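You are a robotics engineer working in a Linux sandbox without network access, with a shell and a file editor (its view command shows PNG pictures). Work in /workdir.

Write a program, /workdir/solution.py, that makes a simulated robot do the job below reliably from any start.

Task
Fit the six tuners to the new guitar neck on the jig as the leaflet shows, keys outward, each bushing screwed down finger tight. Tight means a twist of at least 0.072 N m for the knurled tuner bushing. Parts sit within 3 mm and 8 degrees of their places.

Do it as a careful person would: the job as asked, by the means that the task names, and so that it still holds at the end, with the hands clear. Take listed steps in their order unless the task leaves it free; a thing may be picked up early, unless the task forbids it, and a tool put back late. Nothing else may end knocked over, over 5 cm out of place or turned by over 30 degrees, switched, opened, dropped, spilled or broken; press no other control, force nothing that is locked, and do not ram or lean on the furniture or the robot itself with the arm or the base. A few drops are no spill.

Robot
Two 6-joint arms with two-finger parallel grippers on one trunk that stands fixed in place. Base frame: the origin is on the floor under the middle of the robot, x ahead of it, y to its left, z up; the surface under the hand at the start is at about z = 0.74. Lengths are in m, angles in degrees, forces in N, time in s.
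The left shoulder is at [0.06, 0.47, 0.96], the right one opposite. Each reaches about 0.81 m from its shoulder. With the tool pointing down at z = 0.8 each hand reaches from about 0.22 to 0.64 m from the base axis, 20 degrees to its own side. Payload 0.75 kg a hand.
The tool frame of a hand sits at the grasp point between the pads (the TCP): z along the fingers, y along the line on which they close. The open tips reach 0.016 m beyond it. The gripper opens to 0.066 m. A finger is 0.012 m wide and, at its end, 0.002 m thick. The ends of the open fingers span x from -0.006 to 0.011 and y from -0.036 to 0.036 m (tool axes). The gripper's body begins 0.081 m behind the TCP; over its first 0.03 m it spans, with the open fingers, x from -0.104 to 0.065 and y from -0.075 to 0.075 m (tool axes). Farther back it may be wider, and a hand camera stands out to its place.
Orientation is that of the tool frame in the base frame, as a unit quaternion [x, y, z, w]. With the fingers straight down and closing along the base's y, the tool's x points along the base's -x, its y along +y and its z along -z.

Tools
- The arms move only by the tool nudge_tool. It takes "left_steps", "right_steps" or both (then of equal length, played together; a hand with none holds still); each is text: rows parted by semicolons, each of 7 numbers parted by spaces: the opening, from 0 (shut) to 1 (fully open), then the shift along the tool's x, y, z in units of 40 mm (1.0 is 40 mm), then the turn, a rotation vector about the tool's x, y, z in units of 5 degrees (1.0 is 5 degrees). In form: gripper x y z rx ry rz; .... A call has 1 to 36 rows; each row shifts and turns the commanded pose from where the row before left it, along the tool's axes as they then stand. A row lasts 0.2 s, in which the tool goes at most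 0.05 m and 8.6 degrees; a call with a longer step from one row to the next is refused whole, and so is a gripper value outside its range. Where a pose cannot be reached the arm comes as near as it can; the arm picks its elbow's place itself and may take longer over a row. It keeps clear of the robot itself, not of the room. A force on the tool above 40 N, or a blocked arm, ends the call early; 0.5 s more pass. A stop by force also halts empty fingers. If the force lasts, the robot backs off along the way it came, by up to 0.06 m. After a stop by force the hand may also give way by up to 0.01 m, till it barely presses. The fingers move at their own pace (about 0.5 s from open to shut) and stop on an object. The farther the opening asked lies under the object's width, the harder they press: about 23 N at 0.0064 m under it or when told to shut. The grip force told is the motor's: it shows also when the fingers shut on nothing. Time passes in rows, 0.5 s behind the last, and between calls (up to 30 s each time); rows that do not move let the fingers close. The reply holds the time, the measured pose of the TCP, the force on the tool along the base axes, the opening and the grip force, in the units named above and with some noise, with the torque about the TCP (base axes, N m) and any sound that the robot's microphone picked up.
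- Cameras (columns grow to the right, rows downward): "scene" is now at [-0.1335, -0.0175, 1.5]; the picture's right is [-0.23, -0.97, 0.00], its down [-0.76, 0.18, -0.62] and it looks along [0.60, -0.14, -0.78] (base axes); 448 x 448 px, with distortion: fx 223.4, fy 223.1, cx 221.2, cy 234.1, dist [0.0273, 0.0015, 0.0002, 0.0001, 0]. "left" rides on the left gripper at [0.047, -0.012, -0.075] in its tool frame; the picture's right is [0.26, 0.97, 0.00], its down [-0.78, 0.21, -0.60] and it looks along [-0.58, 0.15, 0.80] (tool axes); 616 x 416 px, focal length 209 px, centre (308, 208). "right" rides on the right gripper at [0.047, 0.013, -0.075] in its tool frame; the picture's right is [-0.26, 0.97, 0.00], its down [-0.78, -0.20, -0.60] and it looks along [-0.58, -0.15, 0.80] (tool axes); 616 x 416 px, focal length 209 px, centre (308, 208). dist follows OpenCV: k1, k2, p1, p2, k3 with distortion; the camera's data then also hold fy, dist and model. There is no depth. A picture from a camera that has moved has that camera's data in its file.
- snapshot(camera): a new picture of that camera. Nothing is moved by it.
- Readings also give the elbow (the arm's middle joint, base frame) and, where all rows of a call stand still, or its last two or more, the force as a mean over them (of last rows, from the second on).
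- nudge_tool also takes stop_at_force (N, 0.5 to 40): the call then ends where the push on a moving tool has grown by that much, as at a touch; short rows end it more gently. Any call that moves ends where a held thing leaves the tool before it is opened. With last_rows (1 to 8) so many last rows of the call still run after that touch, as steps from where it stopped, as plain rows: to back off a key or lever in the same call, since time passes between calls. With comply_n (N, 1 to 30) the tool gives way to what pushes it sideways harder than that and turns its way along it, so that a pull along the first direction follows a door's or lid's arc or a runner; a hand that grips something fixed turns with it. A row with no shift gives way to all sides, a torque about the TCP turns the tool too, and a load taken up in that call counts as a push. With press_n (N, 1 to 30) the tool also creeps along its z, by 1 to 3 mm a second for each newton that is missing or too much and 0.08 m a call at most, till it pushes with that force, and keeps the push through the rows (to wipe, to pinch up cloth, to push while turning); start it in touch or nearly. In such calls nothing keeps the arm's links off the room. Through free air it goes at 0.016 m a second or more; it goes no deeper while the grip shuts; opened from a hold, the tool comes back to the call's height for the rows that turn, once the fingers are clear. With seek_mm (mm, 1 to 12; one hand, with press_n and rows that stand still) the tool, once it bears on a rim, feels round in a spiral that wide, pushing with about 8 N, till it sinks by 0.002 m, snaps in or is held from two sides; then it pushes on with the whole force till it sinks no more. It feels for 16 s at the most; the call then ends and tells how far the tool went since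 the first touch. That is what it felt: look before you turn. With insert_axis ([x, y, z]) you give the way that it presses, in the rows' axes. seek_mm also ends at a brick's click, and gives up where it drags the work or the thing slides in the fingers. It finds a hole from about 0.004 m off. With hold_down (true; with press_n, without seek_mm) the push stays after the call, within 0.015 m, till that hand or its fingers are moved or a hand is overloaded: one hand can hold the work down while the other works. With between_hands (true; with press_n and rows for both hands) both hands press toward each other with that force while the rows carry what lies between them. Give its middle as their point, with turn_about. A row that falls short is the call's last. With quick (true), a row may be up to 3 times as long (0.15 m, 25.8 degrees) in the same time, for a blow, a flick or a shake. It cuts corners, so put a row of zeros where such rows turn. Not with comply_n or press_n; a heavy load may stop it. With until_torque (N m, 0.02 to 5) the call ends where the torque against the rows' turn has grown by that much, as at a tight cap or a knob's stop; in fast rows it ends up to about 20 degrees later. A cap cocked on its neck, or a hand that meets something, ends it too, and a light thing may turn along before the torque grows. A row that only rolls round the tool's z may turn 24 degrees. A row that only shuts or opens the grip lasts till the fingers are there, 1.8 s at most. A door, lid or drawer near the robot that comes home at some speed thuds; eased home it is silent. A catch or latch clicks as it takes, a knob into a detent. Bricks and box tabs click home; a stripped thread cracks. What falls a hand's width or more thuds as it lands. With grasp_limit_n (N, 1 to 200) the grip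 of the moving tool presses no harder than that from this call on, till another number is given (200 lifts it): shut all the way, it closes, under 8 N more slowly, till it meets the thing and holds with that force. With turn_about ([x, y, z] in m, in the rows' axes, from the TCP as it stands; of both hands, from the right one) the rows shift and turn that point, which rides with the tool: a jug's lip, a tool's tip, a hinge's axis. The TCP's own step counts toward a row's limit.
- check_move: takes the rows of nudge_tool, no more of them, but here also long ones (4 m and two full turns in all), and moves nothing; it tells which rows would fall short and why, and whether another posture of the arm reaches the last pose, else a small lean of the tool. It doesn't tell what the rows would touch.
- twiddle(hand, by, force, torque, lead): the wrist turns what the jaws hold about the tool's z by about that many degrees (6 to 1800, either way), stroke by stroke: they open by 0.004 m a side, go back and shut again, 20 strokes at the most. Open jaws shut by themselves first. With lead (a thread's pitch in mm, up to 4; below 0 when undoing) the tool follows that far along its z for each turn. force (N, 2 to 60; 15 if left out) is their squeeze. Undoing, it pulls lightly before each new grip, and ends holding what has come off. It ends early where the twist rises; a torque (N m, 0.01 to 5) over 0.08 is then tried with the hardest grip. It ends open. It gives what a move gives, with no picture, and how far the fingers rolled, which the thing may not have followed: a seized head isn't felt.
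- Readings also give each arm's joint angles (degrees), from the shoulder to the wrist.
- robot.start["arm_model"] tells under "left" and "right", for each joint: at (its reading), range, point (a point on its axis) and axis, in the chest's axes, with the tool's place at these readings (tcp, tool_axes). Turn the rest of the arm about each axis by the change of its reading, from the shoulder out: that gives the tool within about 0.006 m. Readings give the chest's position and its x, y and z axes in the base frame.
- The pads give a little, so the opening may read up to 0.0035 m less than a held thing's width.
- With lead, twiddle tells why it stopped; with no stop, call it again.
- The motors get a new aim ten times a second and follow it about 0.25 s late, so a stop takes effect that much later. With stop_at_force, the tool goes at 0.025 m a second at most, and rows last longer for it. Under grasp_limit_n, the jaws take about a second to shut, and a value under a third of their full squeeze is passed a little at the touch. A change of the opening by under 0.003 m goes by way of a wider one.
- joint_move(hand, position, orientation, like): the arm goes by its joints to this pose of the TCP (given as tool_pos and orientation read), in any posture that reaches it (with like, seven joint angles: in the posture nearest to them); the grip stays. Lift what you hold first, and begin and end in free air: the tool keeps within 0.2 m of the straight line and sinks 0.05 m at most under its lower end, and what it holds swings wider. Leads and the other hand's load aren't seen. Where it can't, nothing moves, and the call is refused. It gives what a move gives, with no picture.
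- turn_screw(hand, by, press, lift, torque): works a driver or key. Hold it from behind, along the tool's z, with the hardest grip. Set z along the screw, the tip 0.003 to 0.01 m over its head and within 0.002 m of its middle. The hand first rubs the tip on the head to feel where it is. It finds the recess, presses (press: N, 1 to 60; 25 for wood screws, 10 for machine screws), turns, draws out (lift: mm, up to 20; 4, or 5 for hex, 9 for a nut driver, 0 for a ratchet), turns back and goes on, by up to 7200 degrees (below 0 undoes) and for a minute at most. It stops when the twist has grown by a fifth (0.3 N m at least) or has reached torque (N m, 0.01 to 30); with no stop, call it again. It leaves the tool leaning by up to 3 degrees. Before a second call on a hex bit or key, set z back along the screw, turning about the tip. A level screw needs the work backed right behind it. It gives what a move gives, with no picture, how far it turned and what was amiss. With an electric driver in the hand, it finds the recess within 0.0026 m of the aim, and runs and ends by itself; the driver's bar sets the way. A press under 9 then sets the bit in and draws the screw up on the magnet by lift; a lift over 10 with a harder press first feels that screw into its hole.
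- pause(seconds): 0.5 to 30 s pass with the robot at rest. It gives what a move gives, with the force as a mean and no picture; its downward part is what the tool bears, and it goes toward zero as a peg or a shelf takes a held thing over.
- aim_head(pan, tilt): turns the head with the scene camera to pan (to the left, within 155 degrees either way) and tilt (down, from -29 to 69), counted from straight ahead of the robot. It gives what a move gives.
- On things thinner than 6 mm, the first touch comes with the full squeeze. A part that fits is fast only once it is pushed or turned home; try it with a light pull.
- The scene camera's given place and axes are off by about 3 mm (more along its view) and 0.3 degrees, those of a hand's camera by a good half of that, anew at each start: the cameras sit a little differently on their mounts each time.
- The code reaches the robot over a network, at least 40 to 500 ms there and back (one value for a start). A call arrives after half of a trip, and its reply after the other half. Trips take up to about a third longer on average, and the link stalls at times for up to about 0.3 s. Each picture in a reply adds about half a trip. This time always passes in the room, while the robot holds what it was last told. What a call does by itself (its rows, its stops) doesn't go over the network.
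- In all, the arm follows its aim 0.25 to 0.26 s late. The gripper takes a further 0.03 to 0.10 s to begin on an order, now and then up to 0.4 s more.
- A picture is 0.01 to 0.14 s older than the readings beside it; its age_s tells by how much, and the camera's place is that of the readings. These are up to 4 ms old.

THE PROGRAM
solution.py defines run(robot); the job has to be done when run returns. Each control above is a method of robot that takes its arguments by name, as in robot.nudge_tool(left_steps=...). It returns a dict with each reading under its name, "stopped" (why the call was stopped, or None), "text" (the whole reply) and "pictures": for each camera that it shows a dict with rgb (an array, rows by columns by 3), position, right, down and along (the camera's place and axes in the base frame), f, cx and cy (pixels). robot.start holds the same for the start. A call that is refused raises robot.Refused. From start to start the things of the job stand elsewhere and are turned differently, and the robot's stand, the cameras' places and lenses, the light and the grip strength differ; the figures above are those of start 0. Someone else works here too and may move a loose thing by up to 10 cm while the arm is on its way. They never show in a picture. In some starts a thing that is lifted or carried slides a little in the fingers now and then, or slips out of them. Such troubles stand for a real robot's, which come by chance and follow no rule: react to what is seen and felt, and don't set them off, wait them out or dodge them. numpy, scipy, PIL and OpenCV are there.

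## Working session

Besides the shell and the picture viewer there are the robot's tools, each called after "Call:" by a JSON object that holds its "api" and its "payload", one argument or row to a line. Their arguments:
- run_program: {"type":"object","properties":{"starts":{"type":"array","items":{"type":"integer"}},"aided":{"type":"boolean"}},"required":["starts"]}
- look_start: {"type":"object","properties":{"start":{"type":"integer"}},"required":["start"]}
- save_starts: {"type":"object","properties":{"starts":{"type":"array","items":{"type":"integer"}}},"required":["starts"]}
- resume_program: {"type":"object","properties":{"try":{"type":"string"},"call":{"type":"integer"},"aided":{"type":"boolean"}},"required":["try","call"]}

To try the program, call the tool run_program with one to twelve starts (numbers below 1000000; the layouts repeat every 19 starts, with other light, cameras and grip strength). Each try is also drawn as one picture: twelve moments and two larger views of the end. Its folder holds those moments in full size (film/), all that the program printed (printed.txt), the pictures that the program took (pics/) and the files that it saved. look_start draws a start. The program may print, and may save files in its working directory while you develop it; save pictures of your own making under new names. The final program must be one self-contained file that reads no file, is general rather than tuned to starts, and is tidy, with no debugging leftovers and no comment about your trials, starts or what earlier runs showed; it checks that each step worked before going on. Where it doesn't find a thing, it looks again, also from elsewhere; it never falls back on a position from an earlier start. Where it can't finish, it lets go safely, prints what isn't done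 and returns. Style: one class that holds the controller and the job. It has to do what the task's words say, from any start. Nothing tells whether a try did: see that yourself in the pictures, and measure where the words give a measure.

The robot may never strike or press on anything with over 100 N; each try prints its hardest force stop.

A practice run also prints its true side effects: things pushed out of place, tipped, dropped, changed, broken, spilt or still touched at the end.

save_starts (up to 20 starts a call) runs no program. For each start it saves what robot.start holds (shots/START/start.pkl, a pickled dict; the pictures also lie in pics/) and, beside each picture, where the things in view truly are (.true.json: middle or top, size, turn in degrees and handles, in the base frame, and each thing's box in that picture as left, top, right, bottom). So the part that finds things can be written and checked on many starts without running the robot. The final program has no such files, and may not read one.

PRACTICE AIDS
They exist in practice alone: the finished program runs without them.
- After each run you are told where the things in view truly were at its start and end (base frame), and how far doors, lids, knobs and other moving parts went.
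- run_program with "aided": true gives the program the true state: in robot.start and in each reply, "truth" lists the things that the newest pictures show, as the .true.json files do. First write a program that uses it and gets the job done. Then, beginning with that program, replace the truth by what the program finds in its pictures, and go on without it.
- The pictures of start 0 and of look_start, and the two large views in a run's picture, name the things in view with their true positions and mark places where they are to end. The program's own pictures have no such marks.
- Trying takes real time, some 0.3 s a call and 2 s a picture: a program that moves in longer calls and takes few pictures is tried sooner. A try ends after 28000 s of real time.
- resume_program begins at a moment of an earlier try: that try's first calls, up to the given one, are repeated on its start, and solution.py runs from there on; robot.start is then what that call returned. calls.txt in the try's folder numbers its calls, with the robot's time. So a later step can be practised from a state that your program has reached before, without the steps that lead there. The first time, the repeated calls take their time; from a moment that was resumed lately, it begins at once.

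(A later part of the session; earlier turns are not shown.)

View /tmp/all.png

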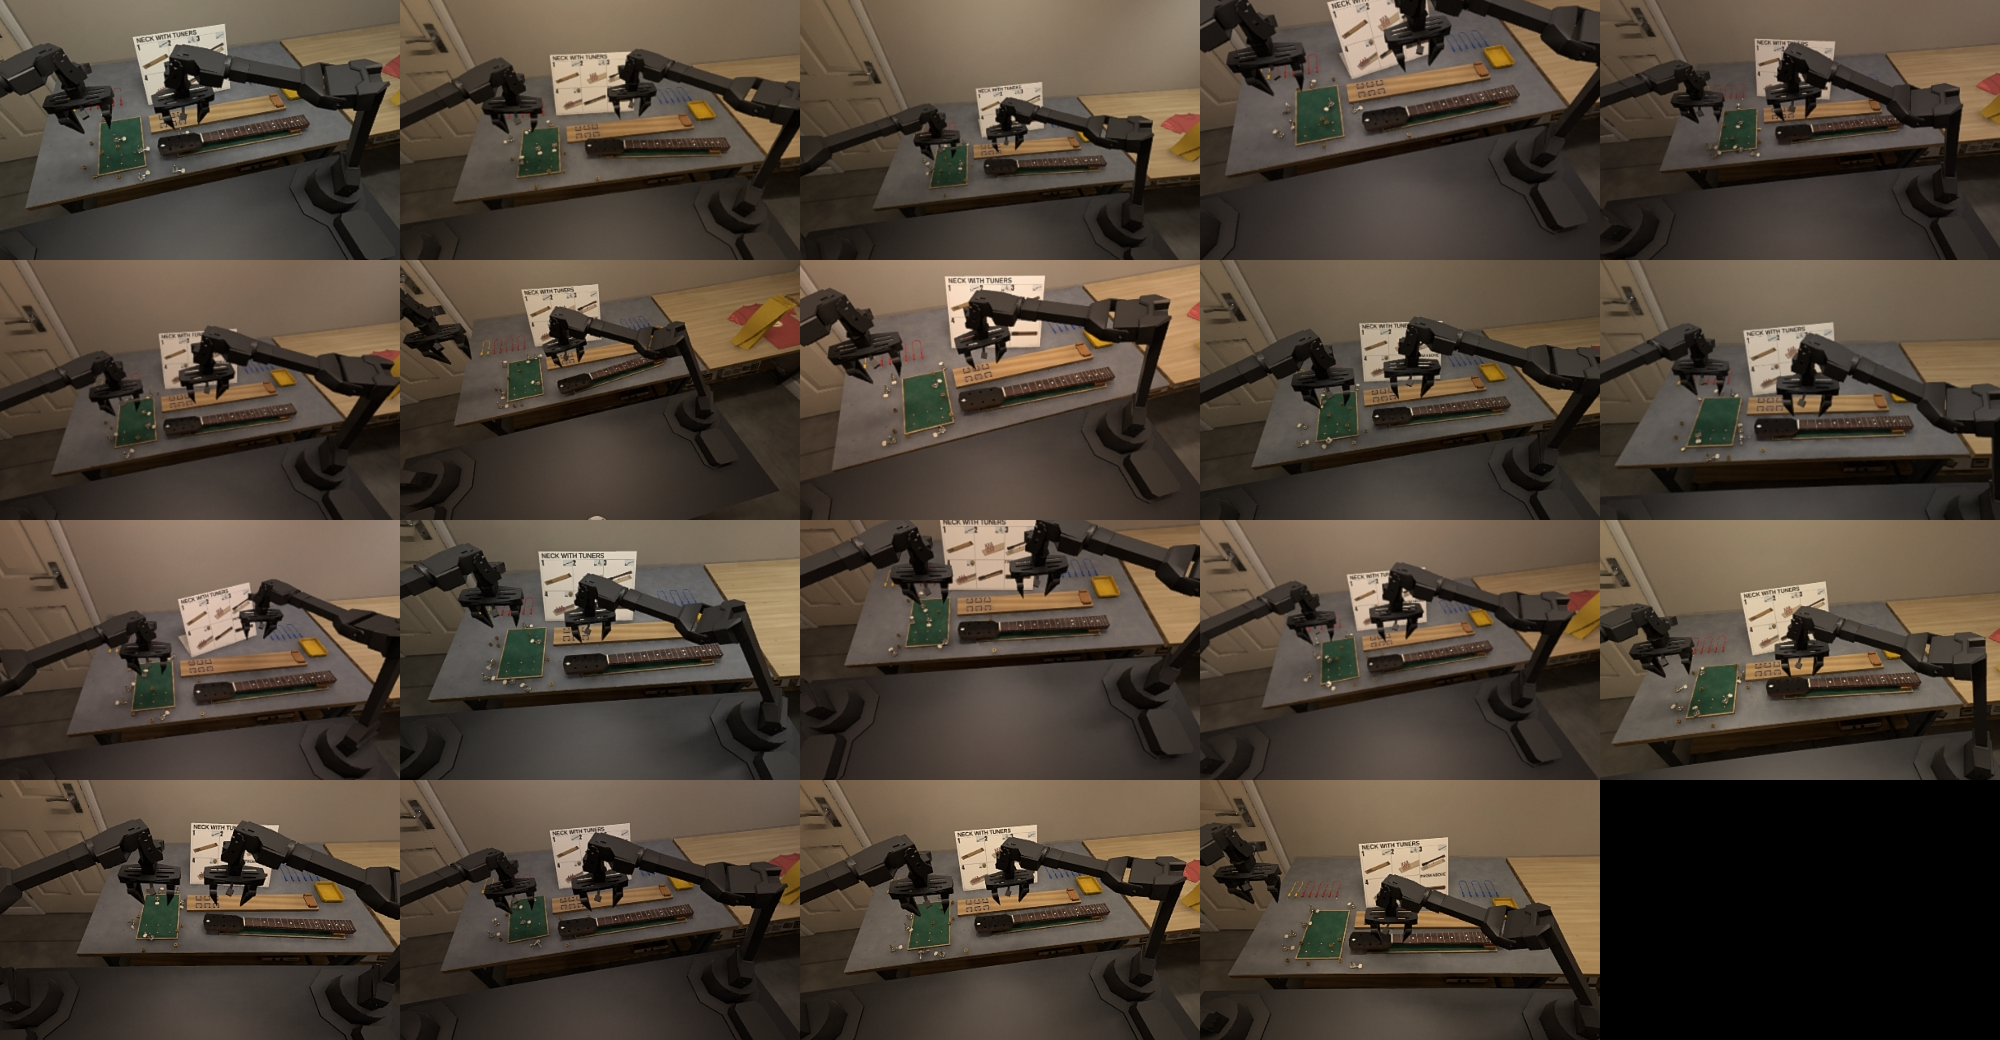

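```bash
cd /workdir; cat > solution.py <<'E'
import numpy as np, pickle, os, sys, time
from scipy.spatial.transform import Rotation as Rot
LOG=[]
def pose(r,h):
    return np.array(r[h+'_tool_pos']), Rot.from_quat(r[h+'_orientation'])
def down(yaw=0,pitch=0):
    return Rot.from_euler('z',yaw,degrees=True)*Rot.from_euler('y',pitch,degrees=True)*Rot.from_quat([0,1,0,0])
def rows(p0,R0,p1,R1,g,step=0.03,ang=7):
    d=p1-p0; rv=(R0.inv()*R1).as_rotvec()
    n=max(1,int(np.ceil(max(np.linalg.norm(d)/step,np.degrees(np.linalg.norm(rv))/ang))))
    out=[];R=R0
    for i in range(n):
        s=R.inv().apply(d/n)/0.04; t=np.degrees(rv/n)/5
        out.append('%.3f %.5f %.5f %.5f %.5f %.5f %.5f'%(g,*s,*t)); R=R*Rot.from_rotvec(rv/n)
    return out
def run(robot):
    print(os.getcwd(), sys.version, os.cpu_count())
    print([m for m in dir(robot) if not m.startswith('_')])
    st={h:pose(robot.start,h) for h in ('left','right')}
    def go(h,p,R,g=1.0):
        p=np.array(p,float)
        rw=rows(*st[h],p,R,g)
        t=time.time()
        r=robot.nudge_tool(**{h+'_steps':';'.join(rw)})
        st[h]=(p,R)
        q,Q=pose(r,h)
        print('go',h,p,'err',np.round((q-p)*1000,1),np.round(np.degrees((Q*R.inv()).as_rotvec()),2),'pics',list(r.get('pictures',{})),'t',r['t'],'real',round(time.time()-t,2),r['stopped'],r[h+'_force'])
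        LOG.append(r)
        return r
    def snap(h):
        t=time.time()
        r=robot.snapshot(camera=h); LOG.append(r); print('snap',round(time.time()-t,2))
        return r
    r=go('right',[0.30,-0.35,1.04],down())
    print(r['text']); print(list(r))
    r=robot.nudge_tool(right_steps='1 0 0 0 0 0 0'); print(r['text'])
    r=robot.nudge_tool(right_steps='1 0 0 0 0 0 0'); print(pose(r,'right')[0])
    r=go('left',[0.42,0.15,0.92],down())
    r=snap('left'); print(r['text'])
    r=go('left',[0.489,0.169,0.84],down()); snap('left')
    r=go('left',[0.489,0.169,0.82],down(),0.4); snap('left')
    r=go('left',[0.489,0.169,0.90],down(),0.0); snap('left')
    r=go('left',[0.545,-0.04,0.88],down()); snap('left')
    r=go('left',[0.545,-0.04,0.80],down()); snap('left')
    r=go('left',[0.545,-0.04,0.90],down())
    r=go('left',[0.56,-0.06,0.92],down(0,-25)); snap('left')
    r=go('left',[0.39,-0.04,0.90],down())
    r=go('left',[0.39,-0.04,0.84],down()); snap('left')
    print(robot.check_move(left_steps='1 -10 0 0 0 0 0')['text'])
    snap('scene')
    pickle.dump(LOG,open('log.pkl','wb'))
E
```

```text
(no output)
```

Call:
{"api": "run_program", "payload": {
  "starts": [0],
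  "aided": true
}}

```text
start 0: the program ran to its end; ended at 19 s after 23 calls; force stops 0; side effects: none; picture: runs/002_start0/film.png
truly, at the start (base frame, m): machine head tuner middle [0.489, 0.169, 0.772], turned 178.0 degrees; machine head tuner middle [0.64, 0.23, 0.76], turned -125.0 degrees; machine head tuner middle [0.295, -0.042, 0.76], turned 162.0 degrees; machine head tuner middle [0.413, 0.078, 0.772], turned -175.0 degrees; machine head tuner middle [0.469, -0.096, 0.76], turned -177.0 degrees; machine head tuner middle [0.305, 0.087, 0.76], turned -148.0 degrees; new guitar neck middle [0.391, -0.296, 0.781], turned -91.0 degrees; knurled tuner bushing middle [0.34, 0.263, 0.747], turned 8.0 degrees; knurled tuner bushing middle [0.391, 0.304, 0.748], turned -148.0 degrees; knurled tuner bushing middle [0.435, 0.238, 0.76], turned -23.0 degrees; knurled tuner bushing middle [0.319, 0.179, 0.748], turned -39.0 degrees; knurled tuner bushing middle [0.502, 0.285, 0.748], turned -179.0 degrees; knurled tuner bushing middle [0.449, 0.177, 0.76], turned 36.0 degrees; tuner board middle [0.475, 0.165, 0.749], turned -90.0 degrees; neck board middle [0.391, -0.319, 0.756], turned -91.0 degrees; tuner jig middle [0.545, -0.275, 0.759], turned -90.0 degrees
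truly, at the end (base frame, m): machine head tuner middle [0.489, 0.169, 0.772], turned 178.0 degrees; machine head tuner middle [0.64, 0.23, 0.76], turned -125.0 degrees; machine head tuner middle [0.295, -0.042, 0.76], turned 162.0 degrees; machine head tuner middle [0.413, 0.078, 0.772], turned -175.0 degrees; machine head tuner middle [0.469, -0.096, 0.76], turned -177.0 degrees; machine head tuner middle [0.305, 0.087, 0.76], turned -148.0 degrees; new guitar neck middle [0.391, -0.296, 0.781], turned -91.0 degrees; knurled tuner bushing middle [0.34, 0.263, 0.747], turned 8.0 degrees; knurled tuner bushing middle [0.391, 0.304, 0.748], turned -148.0 degrees; knurled tuner bushing middle [0.435, 0.238, 0.76], turned -23.0 degrees; knurled tuner bushing middle [0.319, 0.179, 0.748], turned -39.0 degrees; knurled tuner bushing middle [0.449, 0.177, 0.76], turned 36.0 degrees; tuner board middle [0.475, 0.165, 0.749], turned -90.0 degrees; neck board middle [0.391, -0.319, 0.756], turned -91.0 degrees; tuner jig middle [0.545, -0.275, 0.759], turned -90.0 degrees; red mini plug middle [0.724, 0.162, 0.745], turned 90.0 degrees
', 'right_joint angles', 'right_elbow', "right joints allow a turn about the tool's z of", 'chest position', 'chest axes', 'head pan, tilt', 'truth', 'pictures']
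t: 3.2
left_tool_pos: [0.315, 0.1604, 1.0426]
left_orientation: [0.002, 1.0, 0.005, -0.004]
left_force: [-2.0, 2.5, -2.0]
left_mean force: [-1.49, 2.16, -1.09]
left_ft_torque: [-0.12, 0.05, -0.04]
left_width: 0.0663
left_finger_force: 0.1
left_joint angles: [50.5, 8.7, 0.0, 82.4, 0.0, 89.8, 50.3]
left_elbow: [0.126, 0.3907, 1.2477]
right_tool_pos: [0.3001, -0.3484, 1.0379]
right_orientation: [0.002, 1.0, 0.003, -0.004]
right_force: [7.9, 4.3, 3.6]
right_mean force: [8.14, 4.96, 3.49]
right_ft_torque: [-0.19, 0.16, 0.01]
right_width: 0.066
right_finger_force: 0.1
right_joint angles: [26.4, -16.6, 0.0, 111.8, 0.6, 85.1, 26.5]
right_elbow: [0.0351, -0.4816, 1.2649]
right joints allow a turn about the tool's z of: [140.0, -200.0]
chest position: [0.0001, 0.0001, 0.96]
chest axes: [[1.0, 0.0, 0.0], [0.0, 1.0, 0.0], [0.0, 0.0, 1.0]]
head pan, tilt: [-13.4, 51.6]
[ 0.3    -0.3484  1.0379]
go left [0.42 0.15 0.92] err [-1.   1.2  1.6] [0.23 0.46 0.11] pics [] t 5.7 real 1.96 None [-9.1, 7.6, -0.8]
snap 1.72
taken
go left [0.489 0.169 0.84 ] err [-3.5  1.   2.2] [0.11 0.57 0.23] pics [] t 7.2 real 1.72 None [-10.8, 8.1, 1.5]
snap 1.24
go left [0.489 0.169 0.82 ] err [ 0.2 -3.   3.7] [-0.46 -0.23  0.23] pics [] t 8.6 real 1.57 None [-2.9, 3.0, 2.2]
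snap 1.26
go left [0.489 0.169 0.9  ] err [ -3.7  -1.7 -15.4] [0.57 1.6  0.11] pics [] t 9.9 real 1.43 None [1.3, -1.6, -6.6]
snap 1.25
go left [ 0.545 -0.04   0.88 ] err [-36.8 125.6  13.9] [-0.23  0.34 -0.34] pics [] t 11.5 real 1.9 None [-5.5, 4.8, 1.5]
snap 1.6
go left [ 0.545 -0.04   0.8  ] err [-32.7 123.2  18. ] [-0.34  0.11 -0.11] pics [] t 12.8 real 1.37 None [2.1, -1.8, 3.9]
snap 1.23
go left [ 0.545 -0.04   0.9  ] err [-36.4 124.2 -11.6] [-0.11  0.34 -0.23] pics [] t 14.3 real 1.67 None [-5.6, 3.6, 2.6]
go left [ 0.56 -0.06  0.92] err [-39.  126.3 -27. ] [ 0.72  1.57 -0.07] pics [] t 15.8 real 1.75 None [18.0, -18.7, -1.6]
snap 1.26
go left [ 0.39 -0.04  0.9 ] err [-33.9 126.9 -23.3] [0.69 0.11 0.  ] pics [] t 17.7 real 2.01 None [10.8, -13.6, -3.9]
go left [ 0.39 -0.04  0.84] err [-33.1 126.1  -6.4] [-0.34 -0.57  0.  ] pics [] t 18.9 real 1.96 None [1.1, -1.8, 3.7]
snap 1.31
left hand would fall short: row 1 (row 1: joint 2 at its end (1 is at the shoulder); short by 0.229 m and 0.0 degrees; no clear posture reaches the last pose from here)
snap 1.38
```

```bash
cd /workdir; ls runs/* runs/002_start0/pics; head -40 runs/002_start0/printed.txt | cut -c1-600; cat runs/002_start0/calls.txt | cut -c1-200; python3 -c "
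import pickle
L=pickle.load(open('runs/002_start0/log.pkl','rb'))
for r in L[7:12]: print(r['text'][:700]); print()
"
```

```text
runs/002_start0:
calls.txt
film
film.png
log.pkl
pics
printed.txt
solution.py

runs/002_start0/pics:
000_left.json
000_left.png
000_right.json
000_right.png
000_scene.json
000_scene.png
006_left.json
006_left.png
008_left.json
008_left.png
010_left.json
010_left.png
012_left.json
012_left.png
015_left.json
015_left.png
017_left.json
017_left.png
020_left.json
020_left.png
024_left.json
024_left.png
026_scene.json
026_scene.png
/workdir/runs/002_start0 3.13.15 (main, Aug  5 2026, 12:25:43) [GCC 15.3.0] 2
['Refused', 'start']
go right [ 0.3  -0.35  1.04] err [ 0.3  1.7 -1.9] [ 0.34  0.34 -0.23] pics [] t 2.4 real 2.54 None [8.4, 3.6, 3.7]
t: 2.4
left_tool_pos: [0.315, 0.1604, 1.0425]
left_orientation: [0.001, 1.0, 0.005, -0.004]
left_force: [-2.7, 1.9, -1.4]
left_ft_torque: [-0.05, 0.04, 0.0]
left_width: 0.0663
left_finger_force: 0.0
left_joint angles: [50.5, 8.6, 0.0, 82.4, 0.0, 89.8, 50.3]
left_elbow: [0.126, 0.3907, 1.2477]
right_tool_pos: [0.3003, -0.3483, 1.0381]
right_orientation: [0.002, 1.0, 0.003, -0.003]
right_force: [8.4, 3.6, 3.7]
right_ft_torque: [-0.2, 0.17, -0.03]
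right_width: 0.066
right_finger_force: 0.1
right_joint angles: [26.4, -16.6, 0.0, 111.7, 0.6, 85.2, 26.5]
right_elbow: [0.032, -0.4814, 1.2675]
right joints allow a turn about the tool's z of: [140.0, -200.0]
chest position: [0.0001, 0.0001, 0.96]
chest axes: [[1.0, 0.0, 0.0], [0.0, 1.0, 0.0], [0.0, 0.0, 1.0]]
head pan, tilt: [-13.4, 51.6]
['stopped', 'text', 't', 'left_tool_pos', 'left_orientation', 'left_force', 'left_ft_torque', 'left_width', 'left_finger_force', 'left_joint angles', 'left_elbow', 'right_tool_pos', 'right_orientation', 'right_force', 'right_ft_torque', 'right_width', 'right_finger_force', 'right_joint angles', 'right_elbow', "right joints allow a turn about the tool's z of", 'chest position', 'chest axes', 'head pan, tilt', 'truth', 'pictures']
t: 3.2
left_tool_pos: [0.315, 0.1604, 1.0426]
left_orientation: [0.002, 1.0, 0.005, -0.004]
left_force: [-2.0, 2.5, -2.0]
left_mean force: [-1.49, 2.16, -1.09]
left_ft_torque: [-0.12, 0.05, -0.04]
left_width: 0.0663
left_finger_force: 0.1
left_joint angles: [50.5, 8.7, 0.0, 82.4, 0.0, 89.8, 50.3]
left_elbow: [0.126, 0.3907, 1.2477]
right_tool_pos: [0.3001, -0.3484, 1.0379]
right_orientation: [0.002, 1.0, 0.003, -0.004]
right_force: [7.9, 4.3, 3.6]
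right_mean force: [8.14, 4.96, 3.49]
right_ft_torque: [-0.19, 0.16, 0.01]
1 2.4 s nudge_tool
2 3.2 s nudge_tool
3 4.0 s nudge_tool
4 5.7 s nudge_tool
5 5.8 s snapshot
6 7.2 s nudge_tool
7 7.3 s snapshot
8 8.6 s nudge_tool
9 8.7 s snapshot
10 9.9 s nudge_tool
11 10.0 s snapshot
12 11.5 s nudge_tool
13 11.6 s snapshot
14 12.8 s nudge_tool
15 12.9 s snapshot
16 14.3 s nudge_tool
17 15.8 s nudge_tool
18 15.9 s snapshot
19 17.7 s nudge_tool
20 18.9 s nudge_tool
21 18.9 s snapshot
22 19.1 s check_move
23 19.1 s snapshot
t: 9.9
left_tool_pos: [0.4853, 0.1673, 0.8846]
left_orientation: [-0.001, 1.0, 0.005, -0.014]
left_force: [1.3, -1.6, -6.6]
left_ft_torque: [-0.1, -0.17, -0.01]
left_width: 0.0
left_finger_force: 17.9
left_joint angles: [35.3, 39.3, 0.0, 64.2, 0.4, 78.2, 35.3]
left_elbow: [0.2545, 0.3331, 1.1541]
right_tool_pos: [0.2997, -0.3488, 1.0374]
right_orientation: [0.002, 1.0, 0.003, -0.004]
right_force: [5.6, 3.7, 1.5]
right_ft_torque: [-0.17, 0.07, 0.0]
right_width: 0.066
right_finger_force: 0.0
right_joint angles: [26.4, -16.7, 0.0, 111.9, 0.6, 85.1, 26.5]
right_elbow: [0.0351, -0.4816, 1.2649]
left joints allow a turn about the tool's z of: [210.0, -140.0]
chest position: [0.0001, 0.0001, 0.96]


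taken

t: 11.5
left_tool_pos: [0.5082, 0.0856, 0.8939]
left_orientation: [0.003, 1.0, -0.002, -0.003]
left_force: [-5.5, 4.8, 1.5]
left_ft_torque: [-0.26, -0.07, -0.04]
left_width: 0.0656
left_finger_force: 0.1
left_joint angles: [40.5, 64.6, 0.0, 14.1, 0.3, 101.4, 40.2]
left_elbow: [0.2858, 0.2754, 1.0353]
left hand out of reach, approached as far as the arm can: row 4 (row 4: the arm is stretched; short by 0.024 m and 0.0 degrees)
right_tool_pos: [0.2996, -0.3489, 1.0374]
right_orientation: [0.002, 1.0, 0.003, -0.004]
right_force: [6.1, 3.5, 2.1]
right_ft_torque: [-0.13, 0.08, -0.04]
right_width: 0.066
right_finger_force: 0.1
right_joint angles: [26.4, -16.8, 0.0, 111.9, 0.6, 85.1, 26.5]
right_el

taken

t: 12.8
left_tool_pos: [0.5123, 0.0832, 0.818]
left_orientation: [0.001, 1.0, -0.003, -0.001]
left_force: [2.1, -1.8, 3.9]
left_ft_torque: [0.13, 0.29, 0.0]
left_width: 0.0656
left_finger_force: 0.1
left_joint angles: [40.4, 63.9, 0.0, 30.0, 0.3, 86.0, 40.2]
left_elbow: [0.2842, 0.2802, 1.0392]
right_tool_pos: [0.2995, -0.3489, 1.0374]
right_orientation: [0.002, 1.0, 0.003, -0.004]
right_force: [5.6, 3.4, 1.2]
right_ft_torque: [-0.11, 0.07, -0.01]
right_width: 0.066
right_finger_force: 0.1
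right_joint angles: [26.4, -16.8, 0.0, 112.0, 0.6, 85.1, 26.5]
right_elbow: [0.0351, -0.4816, 1.2649]
left joints allow a turn about the tool's z of: [210.0, -130.0]
chest position: [0.0001, 0.0001, 0.96]
```

```bash
cd /workdir; cat > /tmp/mont.py <<'E'
import sys
from PIL import Image, ImageDraw
def mont(files,out,cols=2,scale=1.0,crop=None):
    ims=[Image.open(f).convert('RGB') for f in files]
    if crop: ims=[i.crop(crop) for i in ims]
    w=int(max(i.width for i in ims)*scale);h=int(max(i.height for i in ims)*scale)
    W=Image.new('RGB',(w*cols,h*((len(ims)+cols-1)//cols)))
    for k,(i,f) in enumerate(zip(ims,files)):
        i=i.resize((int(i.width*scale),int(i.height*scale)),Image.LANCZOS)
        ImageDraw.Draw(i).text((3,3),f.split('/')[-1],fill=(255,255,0))
        W.paste(i,((k%cols)*w,(k//cols)*h))
    W.save(out)
if __name__=='__main__':
    a=sys.argv
    crop=tuple(map(int,a[4].split(','))) if a[4]!='-' else None
    mont(a[5:],a[1],int(a[2]),float(a[3]),crop)
E
mkdir -p tools; cp /tmp/mont.py tools/; P=runs/002_start0/pics; python3 tools/mont.py /tmp/m.png 2 1.4 - $P/006_left.png $P/008_left.png $P/010_left.png $P/012_left.png $P/017_left.png $P/024_left.png
```

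```text
(no output)
```

View /tmp/m.png

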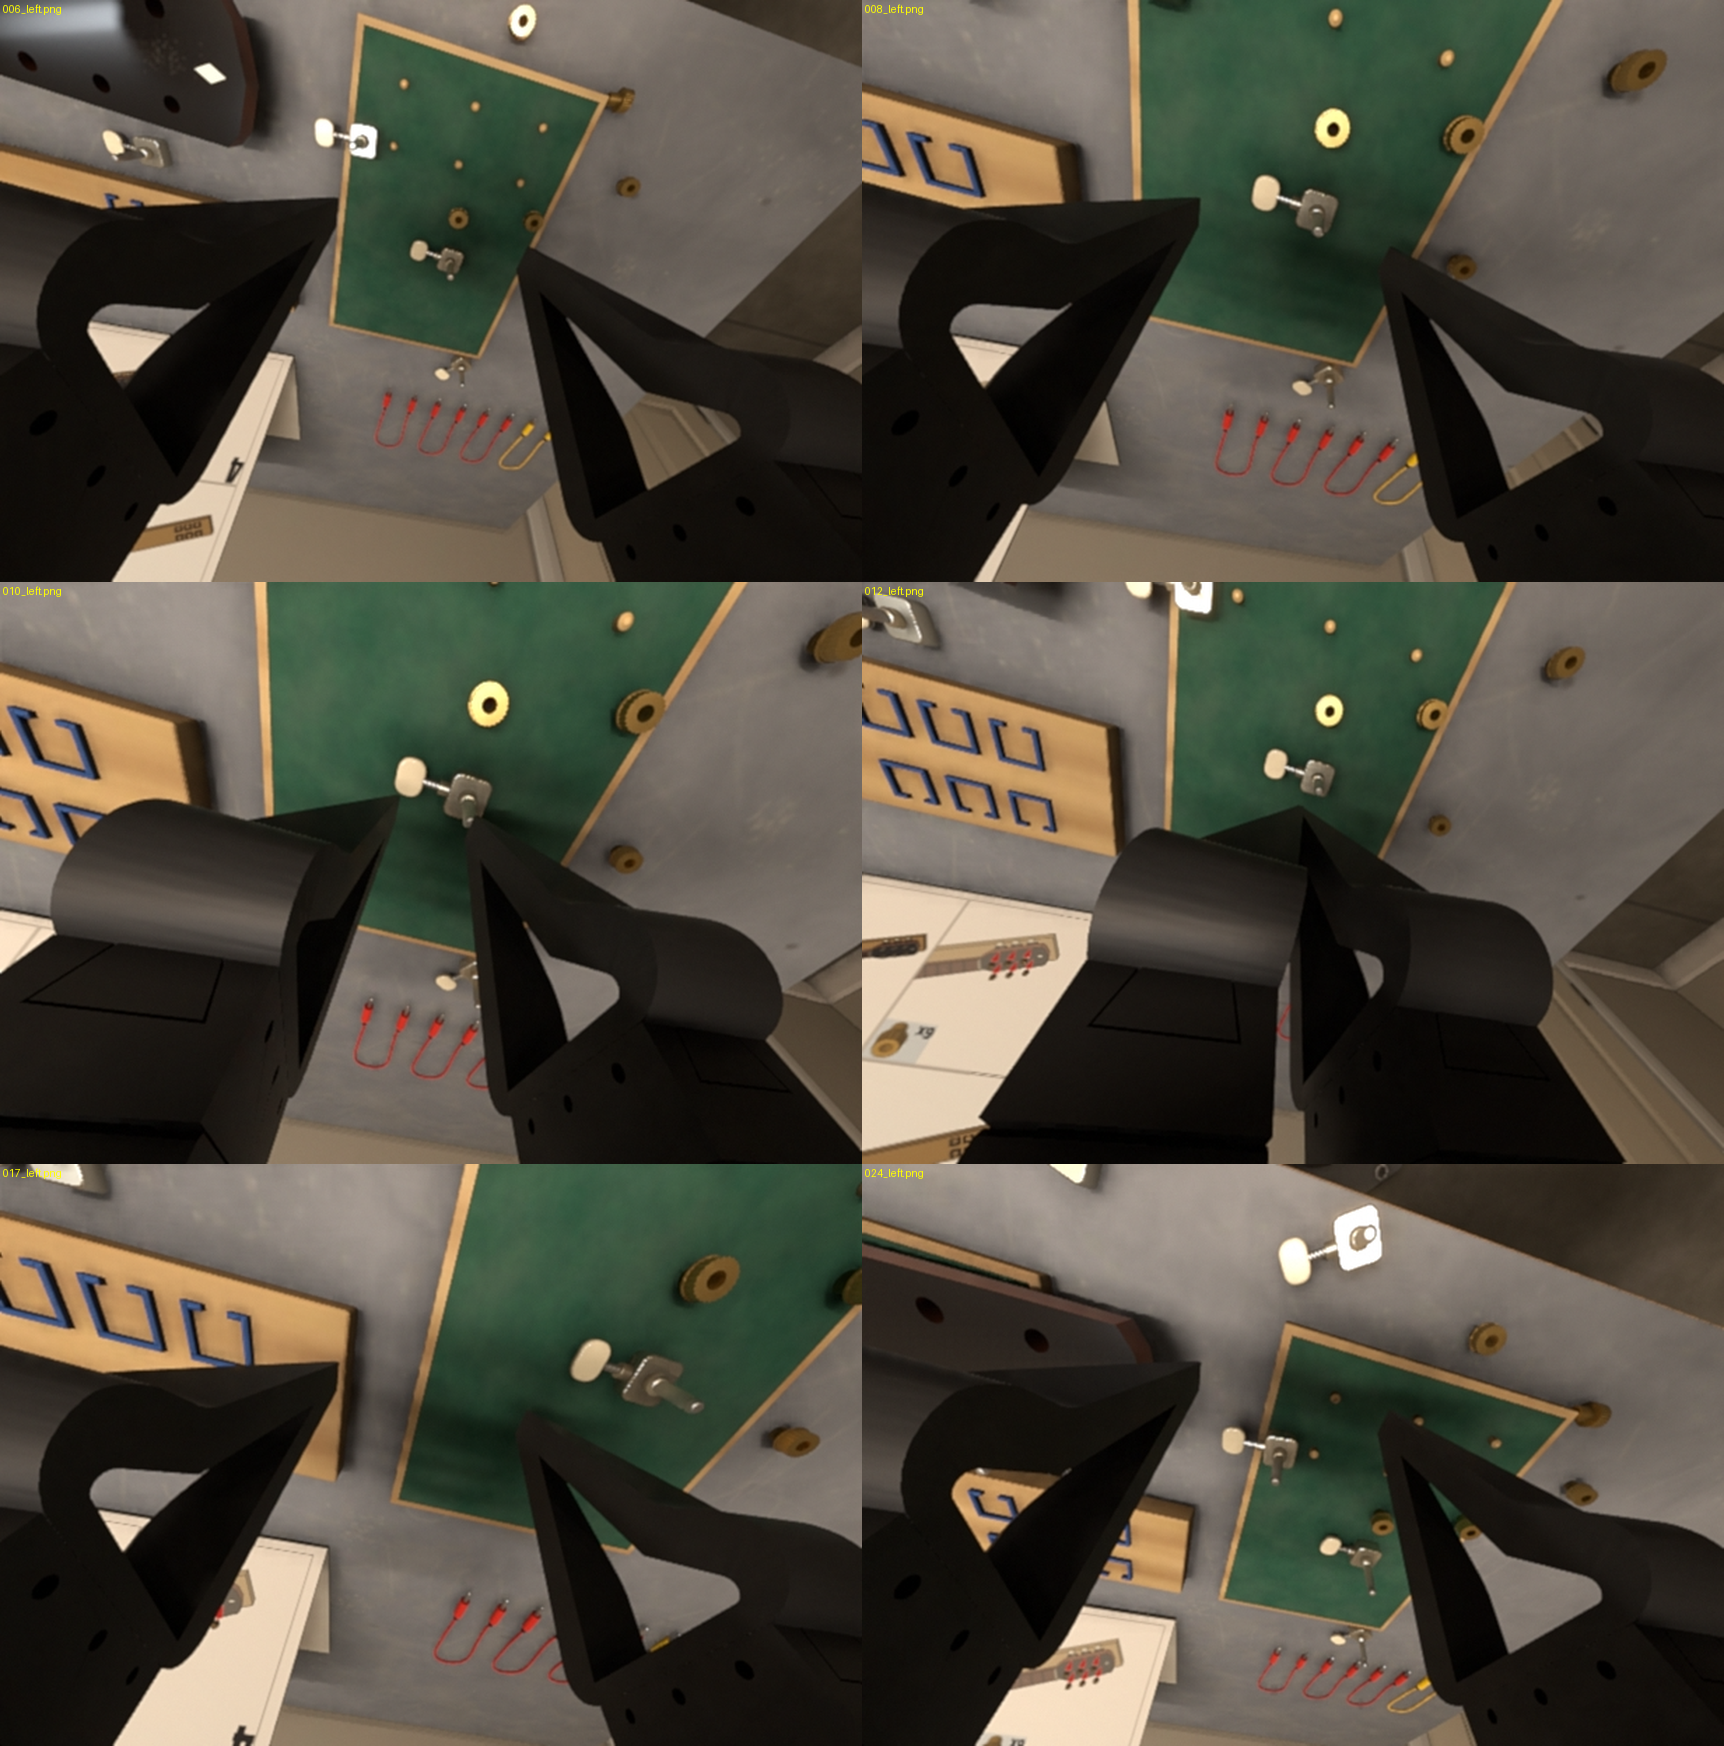

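```bash
cd /workdir; cat > /tmp/c.py <<'E'
import pickle,numpy as np
from scipy.spatial.transform import Rotation as Rot
np.set_printoptions(precision=4,suppress=True,linewidth=200)
for s in range(19):
    d=pickle.load(open(f'shots/{s}/start.pkl','rb'))
    o=[]
    for h in ('left','right'):
        p=d['pictures'][h]; R=Rot.from_quat(d[h+'_orientation'])
        o.append('%s %s f%.0f %s %s'%(np.round(R.inv().apply(p['position']-np.array(d[h+'_tool_pos'])),3),np.round(R.inv().apply(p['along']),2),p['f'],p['rgb'].shape[:2],p.get('dist','')))
    p=d['pictures']['scene']
    print(s,o[0],'|',o[1],'|',p['position'],p['f'],d['left_tool_pos'],d['right_tool_pos'])
print(d['pictures']['left'])
E
python3 /tmp/c.py | cut -c1-260 | head -24
```

```text
0 [ 0.048 -0.012 -0.075] [-0.58  0.15  0.8 ] f209 (416, 616)  | [ 0.047  0.013 -0.076] [-0.58 -0.16  0.8 ] f209 (416, 616)  | [-0.1335 -0.0175  1.5   ] 223.4 [0.3147, 0.1605, 1.0424] [0.2761, -0.0819, 1.0422]
1 [ 0.047 -0.012 -0.075] [-0.58  0.15  0.8 ] f209 (416, 616)  | [ 0.047  0.013 -0.076] [-0.58 -0.15  0.8 ] f209 (416, 616)  | [-0.1297 -0.0111  1.5036] 206.8 [0.3187, 0.1522, 1.0514] [0.369, -0.1947, 1.0241]
2 [ 0.046 -0.012 -0.075] [-0.58  0.15  0.8 ] f209 (416, 616)  | [ 0.046  0.013 -0.076] [-0.58 -0.15  0.8 ] f209 (416, 616)  | [-0.1247 -0.01    1.5118] 171.4 [0.3243, 0.1386, 0.9987] [0.336, -0.1051, 0.9961]
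3 [ 0.048 -0.012 -0.075] [-0.58  0.15  0.8 ] f209 (416, 616)  | [ 0.047  0.013 -0.076] [-0.57 -0.15  0.8 ] f209 (416, 616)  | [-0.1402 -0.0155  1.4915] 227.9 [0.3138, 0.163, 1.0638] [0.3095, -0.1706, 1.078]
4 [ 0.047 -0.013 -0.075] [-0.58  0.15  0.8 ] f209 (416, 616)  | [ 0.048  0.012 -0.076] [-0.58 -0.15  0.8 ] f209 (416, 616)  | [-0.1326 -0.0086  1.4993] 193.7 [0.3654, 0.2567, 0.9941] [0.2847, -0.0485, 1.0677]
5 [ 0.047 -0.012 -0.075] [-0.58  0.15  0.8 ] f209 (416, 616)  | [ 0.047  0.013 -0.076] [-0.58 -0.15  0.8 ] f209 (416, 616)  | [-0.1283 -0.0158  1.5073] 190.7 [0.3221, 0.1446, 1.0081] [0.26, -0.1255, 1.085]
6 [ 0.047 -0.012 -0.075] [-0.58  0.15  0.8 ] f209 (416, 616)  | [ 0.047  0.013 -0.076] [-0.57 -0.15  0.8 ] f209 (416, 616)  | [-0.1397 -0.0174  1.4927] 172.3 [0.4038, 0.3389, 1.0516] [0.3499, -0.0376, 0.9893]
7 [ 0.047 -0.013 -0.075] [-0.58  0.15  0.8 ] f209 (416, 616)  | [ 0.047  0.012 -0.076] [-0.58 -0.15  0.8 ] f209 (416, 616)  | [-0.1374 -0.0195  1.4958] 224.8 [0.315, 0.1598, 1.0443] [0.332, -0.1176, 0.9978]
8 [ 0.046 -0.012 -0.075] [-0.58  0.15  0.8 ] f209 (416, 616)  | [ 0.047  0.013 -0.076] [-0.58 -0.15  0.8 ] f209 (416, 616)  | [-0.1293 -0.0135  1.5051] 198.9 [0.2684, 0.108, 1.0625] [0.2649, -0.1165, 1.0678]
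9 [ 0.047 -0.013 -0.075] [-0.58  0.15  0.8 ] f209 (416, 616)  | [ 0.047  0.012 -0.076] [-0.58 -0.15  0.8 ] f209 (416, 616)  | [-0.1237 -0.0029  1.5099] 230.8 [0.4122, 0.2557, 1.0206] [0.2849, -0.0458, 1.0564]
10 [ 0.047 -0.012 -0.075] [-0.58  0.15  0.8 ] f209 (416, 616)  | [ 0.047  0.013 -0.076] [-0.58 -0.16  0.8 ] f209 (416, 616)  | [-0.126  -0.0101  1.5098] 204.7 [0.3397, 0.0936, 0.9942] [0.462, -0.3125, 1.0033]
11 [ 0.047 -0.013 -0.075] [-0.58  0.16  0.8 ] f209 (416, 616)  | [ 0.048  0.012 -0.076] [-0.58 -0.15  0.8 ] f209 (416, 616)  | [-0.1328 -0.0053  1.4984] 222.3 [0.3471, 0.2322, 1.0443] [0.3514, -0.0224, 0.9552]
12 [ 0.048 -0.012 -0.075] [-0.58  0.15  0.8 ] f209 (416, 616)  | [ 0.047  0.013 -0.076] [-0.58 -0.15  0.8 ] f209 (416, 616)  | [-0.1404 -0.0049  1.4889] 208.6 [0.3125, 0.1655, 1.0412] [0.3207, -0.1466, 1.0388]
13 [ 0.047 -0.012 -0.075] [-0.58  0.15  0.8 ] f209 (416, 616)  | [ 0.047  0.013 -0.076] [-0.58 -0.15  0.8 ] f209 (416, 616)  | [-0.1334 -0.0149  1.4994] 182.2 [0.3801, 0.1717, 0.9967] [0.2725, -0.0949, 1.0743]
14 [ 0.046 -0.013 -0.075] [-0.58  0.15  0.8 ] f209 (416, 616)  | [ 0.047  0.012 -0.076] [-0.58 -0.15  0.8 ] f209 (416, 616)  | [-0.1248 -0.01    1.5118] 226.5 [0.3812, 0.2975, 1.0147] [0.3429, -0.0814, 1.0031]
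15 [ 0.048 -0.012 -0.075] [-0.58  0.15  0.8 ] f209 (416, 616)  | [ 0.047  0.013 -0.076] [-0.58 -0.15  0.8 ] f209 (416, 616)  | [-0.1311 -0.0011  1.5006] 202.9 [0.2672, 0.1105, 1.0754] [0.2702, -0.1015, 1.0724]
16 [ 0.047 -0.012 -0.075] [-0.58  0.15  0.8 ] f209 (416, 616)  | [ 0.047  0.013 -0.076] [-0.58 -0.15  0.8 ] f209 (416, 616)  | [-0.1308 -0.0134  1.5026] 200.8 [0.3812, 0.1681, 0.9889] [0.2724, -0.0944, 1.0633]
17 [ 0.047 -0.013 -0.075] [-0.58  0.15  0.8 ] f209 (416, 616)  | [ 0.047  0.012 -0.076] [-0.58 -0.16  0.8 ] f209 (416, 616)  | [-0.1312 -0.0105  1.5014] 197.5 [0.2614, 0.1249, 1.0695] [0.3312, -0.1203, 1.0053]
18 [ 0.048 -0.013 -0.075] [-0.58  0.15  0.8 ] f209 (416, 616)  | [ 0.048  0.012 -0.076] [-0.58 -0.15  0.8 ] f209 (416, 616)  | [-0.1274 -0.0002  1.5062] 217.2 [0.3528, 0.3929, 1.0691] [0.2867, 0.0206, 0.9554]
{'position': array([0.3058, 0.3796, 1.1442]), 'right': array([-0.2541,  0.9672,  0.0079]), 'down': array([0.7837, 0.201 , 0.5876]), 'along': array([ 0.5668,  0.1555, -0.8091]), 'f': 209.2, 'cx': 308.0, 'cy': 208.0, 'age_s': 0.044, 'rgb': array([[[14, 15,  7],
        [22, 22, 14],
        [31, 31, 22],
        ...,
        [52, 42, 33],
```

```bash
mkdir -p /workdir/dev; cd /workdir; cat > dev/kin.py <<'E'
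import numpy as np
from scipy.spatial.transform import Rotation as Rot
SH={'left':np.array([0.06,0.47,0.96]),'right':np.array([0.06,-0.47,0.96])}
LO=np.radians([-175,-104,2,-175,-105,-175]); HI=np.radians([175,70,178,175,126,175])
LT=0.1997
def Rz(a):
    c,s=np.cos(a),np.sin(a); return np.array([[c,-s,0],[s,c,0],[0,0,1.]])
def Ry(a):
    c,s=np.cos(a),np.sin(a); return np.array([[c,0,s],[0,1.,0],[-s,0,c]])
def Rx(a):
    c,s=np.cos(a),np.sin(a); return np.array([[1.,0,0],[0,c,-s],[0,s,c]])
def readq(r,h):
    j=np.radians(r[h+'_joint angles'])[[0,1,3,4,5,6]]
    return j*([-1,1,1,-1,1,-1] if h=='left' else 1)
def fk(h,q,full=False):
    A=Rz(q[0]); el=SH[h]+A@Ry(q[1])@[0.06,0,0.3]; B=A@Ry(q[1]+q[2]); wr=el+0.3*B[:,2]
    C=B@Rz(q[3]); R=C@Ry(q[4])@Rz(q[5]); p=wr+LT*R[:,2]
    if full:
        return p,R,np.array([SH[h],SH[h],el,wr,wr,wr]),np.array([[0,0,1.],A[:,1],A[:,1],B[:,2],C[:,1],R[:,2]])
    return p,R
def jac(h,q):
    p,R,P,A=fk(h,q,True)
    return np.vstack([np.cross(A,p-P).T,A.T])
def wrap(a): return (a+np.pi)%(2*np.pi)-np.pi
def ik(h,p,R,near=None):
    w=p-LT*R[:,2]-SH[h]; hd=np.arctan2(w[1],w[0]); r=np.hypot(w[0],w[1]); d=np.hypot(r,w[2])
    L1=np.hypot(.06,.3); o=np.arctan2(.06,.3)
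    c=(d*d-L1*L1-.09)/(2*L1*.3)
    if abs(c)>1: return None
    e=np.arccos(c); a=np.arctan2(r,w[2])-np.arctan2(.3*np.sin(e),L1+.3*np.cos(e))-o; b=e+o
    M=(Rz(hd)@Ry(a+b)).T@R
    s=np.hypot(M[0,2],M[1,2]); ww=np.arctan2(s,M[2,2]); rr=np.arctan2(M[1,2],M[0,2]); t=np.arctan2(M[2,1],-M[2,0])
    c1=np.array([hd,a,b,rr,ww,t]); c2=np.array([hd,a,b,wrap(rr+np.pi),-ww,wrap(t+np.pi)])
    if near is None: return c1 if abs(rr)<np.pi/2+0.3 else c2
    return c1 if abs(c1[3]-near[3])+abs(c1[4]-near[4])<abs(c2[3]-near[3])+abs(c2[4]-near[4]) else c2
def ok(q,m=0): return q is not None and bool(np.all(q>LO+m) and np.all(q<HI-m))
def rv(R): return Rot.from_matrix(R).as_rotvec()
def ex(v): return Rot.from_rotvec(v).as_matrix()
def pose(r,h): return np.array(r[h+'_tool_pos']),Rot.from_quat(r[h+'_orientation']).as_matrix()
def tool(yaw=0,lean=0,roll=0):
    "degrees: heading of the lean, lean of the tips toward that heading, roll about tool z"
    return Rz(np.radians(yaw))@Ry(np.radians(180-lean))@Rz(np.radians(roll))
E
cat > dev/rig.py <<'E'
import numpy as np,pickle,time
from kin import *
class Rig:
    def __init__(s,robot):
        s.robot=robot; s.log=[]; s.r=robot.start
        s.cmd={h:pose(s.r,h) for h in SH}; s.g={h:1.0 for h in SH}
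    def call(s,name,tag=None,**k):
        r=getattr(s.robot,name)(**k)
        if 't' in r and 'left_tool_pos' in r: s.r=r
        s.log.append(dict(name=name,args=k,tag=tag,r=r,last=s.r,cmd={h:(c[0].copy(),c[1].copy()) for h,c in s.cmd.items()}))
        return r
    def rows(s,h,poses,g):
        p0,R0=s.cmd[h]; out=[]
        for p,R in poses:
            out.append('%.3f %.6f %.6f %.6f %.6f %.6f %.6f'%(g,*(R0.T@(p-p0)/0.04),*(np.degrees(rv(R0.T@R))/5))); p0,R0=p,R
        s.cmd[h]=(p0,R0); return ';'.join(out)
    def line(s,h,p,R=None,g=None,step=0.03,ang=7,still=0,tag=None,**k):
        p0,R0=s.cmd[h]; p=np.array(p,float); R=R0 if R is None else R
        if g is not None: s.g[h]=g
        v=rv(R0.T@R); n=max(1,int(np.ceil(max(np.linalg.norm(p-p0)/step,np.degrees(np.linalg.norm(v))/ang))))
        ps=[(p0+(p-p0)*i/n,R0@ex(v*i/n)) for i in range(1,n+1)]+[(p,R)]*still
        r=s.call('nudge_tool',tag,**{h+'_steps':s.rows(h,ps,s.g[h])},**k)
        if r['stopped'] or 'short' in r['text']: print('STOP',r['stopped'],[l for l in r['text'].split('\n') if 'short' in l])
        return r
    def jm(s,h,p,R,tag=None):
        p=np.array(p,float); q=ik(h,p,R)
        if not ok(q): print('not reachable',h,p,None if q is None else np.degrees(q).round())
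        like=None
        if q is not None:
            j=np.degrees(q)*([-1,1,1,-1,1,-1] if h=='left' else 1); like=[float(x) for x in (j[0],j[1],0,j[2],j[3],j[4],j[5])]
        s.cmd[h]=(p,R)
        return s.call('joint_move',tag,hand=h,position=[float(x) for x in p],orientation=[float(x) for x in Rot.from_matrix(R).as_quat()],like=like)
    def snap(s,c,tag=None): return s.call('snapshot',tag,camera=c)
    def err(s,h):
        p,R=pose(s.r,h); c=s.cmd[h]
        qc=ik(h,*c,readq(s.r,h)); q=ik(h,p,R,readq(s.r,h))
        return 'dp %s dq %s F %s'%(np.round((p-c[0])*1000,1),np.round(np.degrees(q-qc),2) if qc is not None and q is not None else None,s.r[h+'_force'])
    def save(s): pickle.dump(s.log,open('log.pkl','wb'))
E
cat > /tmp/t.py <<'E'
import sys; sys.path.insert(0,'/workdir/dev')
from kin import *; import pickle
np.set_printoptions(precision=2,suppress=True,linewidth=200)
L=pickle.load(open('/workdir/runs/002_start0/log.pkl','rb'))
for r in L:
    if 'left_tool_pos' not in r: continue
    for h in ['left']:
        q=readq(r,h); p,R=fk(h,q); p2,R2=pose(r,h)
        print(h,(p-p2)*1000,np.degrees(rv(R@R2.T)),np.degrees(ik(h,p2,R2)-q))
print(L[3].keys())
E
python3 /tmp/t.py
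```

```text
left [ 0.29 -0.09  0.24] [ 0.04  0.05 -0.09] [-0.03 -0.1   0.17  0.01 -0.14 -0.11]
left [ 0.4  -0.07  0.14] [-0.04  0.04  0.04] [-0.05 -0.06  0.14  0.06 -0.08 -0.03]
left [ 0.05 -0.28 -0.39] [-0.    0.08 -0.13] [ 0.   -0.12  0.14  0.05 -0.09 -0.14]
left [ 0.49 -0.29  0.24] [ 0.    0.06 -0.01] [-0.02 -0.13  0.3   0.04 -0.22 -0.04]
left [ 0.12 -0.19 -0.09] [ 0.09  0.01 -0.03] [ 0.04 -0.1   0.16 -0.07 -0.12  0.02]
left [ 0.21  0.07 -0.33] [ 0.07 -0.08 -0.02] [ 0.02  0.01 -0.09 -0.11  0.09 -0.02]
left [ 0.49  0.08 -0.  ] [ 0.05  0.   -0.06] [-0.02 -0.26  0.51 -0.04 -0.29 -0.08]Traceback (most recent call last):
  File "/tmp/t.py", line 9, in <module>
    print(h,(p-p2)*1000,np.degrees(rv(R@R2.T)),np.degrees(ik(h,p2,R2)-q))
                                                          ~~~~~~~~~~~^~
TypeError: unsupported operand type(s) for -: 'NoneType' and 'float'
```

```bash
cd /workdir; cat > solution.py <<'E'
import sys; sys.path.insert(0,'/workdir/dev')
from rig import *
np.set_printoptions(precision=2,suppress=True,linewidth=200)
def run(robot):
    g=Rig(robot)
    try: job(g)
    finally: g.save()
def head(h,p): return np.degrees(np.arctan2(p[1]-SH[h][1],p[0]-SH[h][0]))
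def job(g):
    h='right'
    def view(p,lean=0,roll=0,yaw=None,jm=False):
        R=tool(head(h,p) if yaw is None else yaw,lean,roll)
        r=g.jm(h,p,R) if jm else g.line(h,p,R,still=1)
        print(p,g.err(h),r['t']); g.snap(h)
    g.jm('left',[0.30,0.40,1.0],tool(0)); print(g.err('left')); print(g.r['text'])
    view([0.50,-0.08,0.90],20,jm=True)
    view([0.53,-0.06,0.80],30)
    view([0.53,-0.06,0.90],30)
    view([0.39,-0.07,0.86],0,yaw=0)
    view([0.39,-0.07,0.90],0,yaw=0)
    view([0.42,-0.30,0.90],10,yaw=0)
    view([0.42,-0.55,0.88],10,yaw=0)
    view([0.54,-0.55,0.84],0,yaw=0)
    view([0.54,-0.50,0.84],0,yaw=-80)
    view([0.30,-0.50,0.86],0,yaw=0)
    view([0.60,-0.22,0.95],45,yaw=25)
    g.call('aim_head',pan=-15,tilt=45); g.snap('scene')
    g.line(h,[0.47,-0.40,0.85],tool(0),g=0)
    r=g.line(h,[0.47,-0.40,0.775],still=2); print(g.err(h))
    r=g.line(h,[0.47,-0.40,0.745],stop_at_force=8); print(r['text']); print(g.err(h)); g.snap(h)
    p,R=pose(g.r,h)
    r=g.call('nudge_tool',right_steps='0 0 0 0 0 0 0;0 0 0 0 0 0 0'); print(g.err(h))
    r=g.call('nudge_tool',right_steps='0 0 0 -0.2 0 0 0;0 0 0 0 0 0 0'); print(g.err(h))
    for i in range(10):
        r=g.call('nudge_tool',right_steps='0 -0.15 0 0 0 0 0;0 0 0 0 0 0 0'); print(r['right_tool_pos'],r['right_force'],r['stopped'],[(t['centre'],t['yaw']) for t in r['truth'] if t['name']=='tuner jig'])
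        if r['stopped']: break
    g.snap(h)
    r=g.call('nudge_tool',right_steps='0 0.5 0 0 0 0 0;0 0 0 -1 0 0 0;0 0 0 -1 0 0 0')
E

```

```text
(no output)
```

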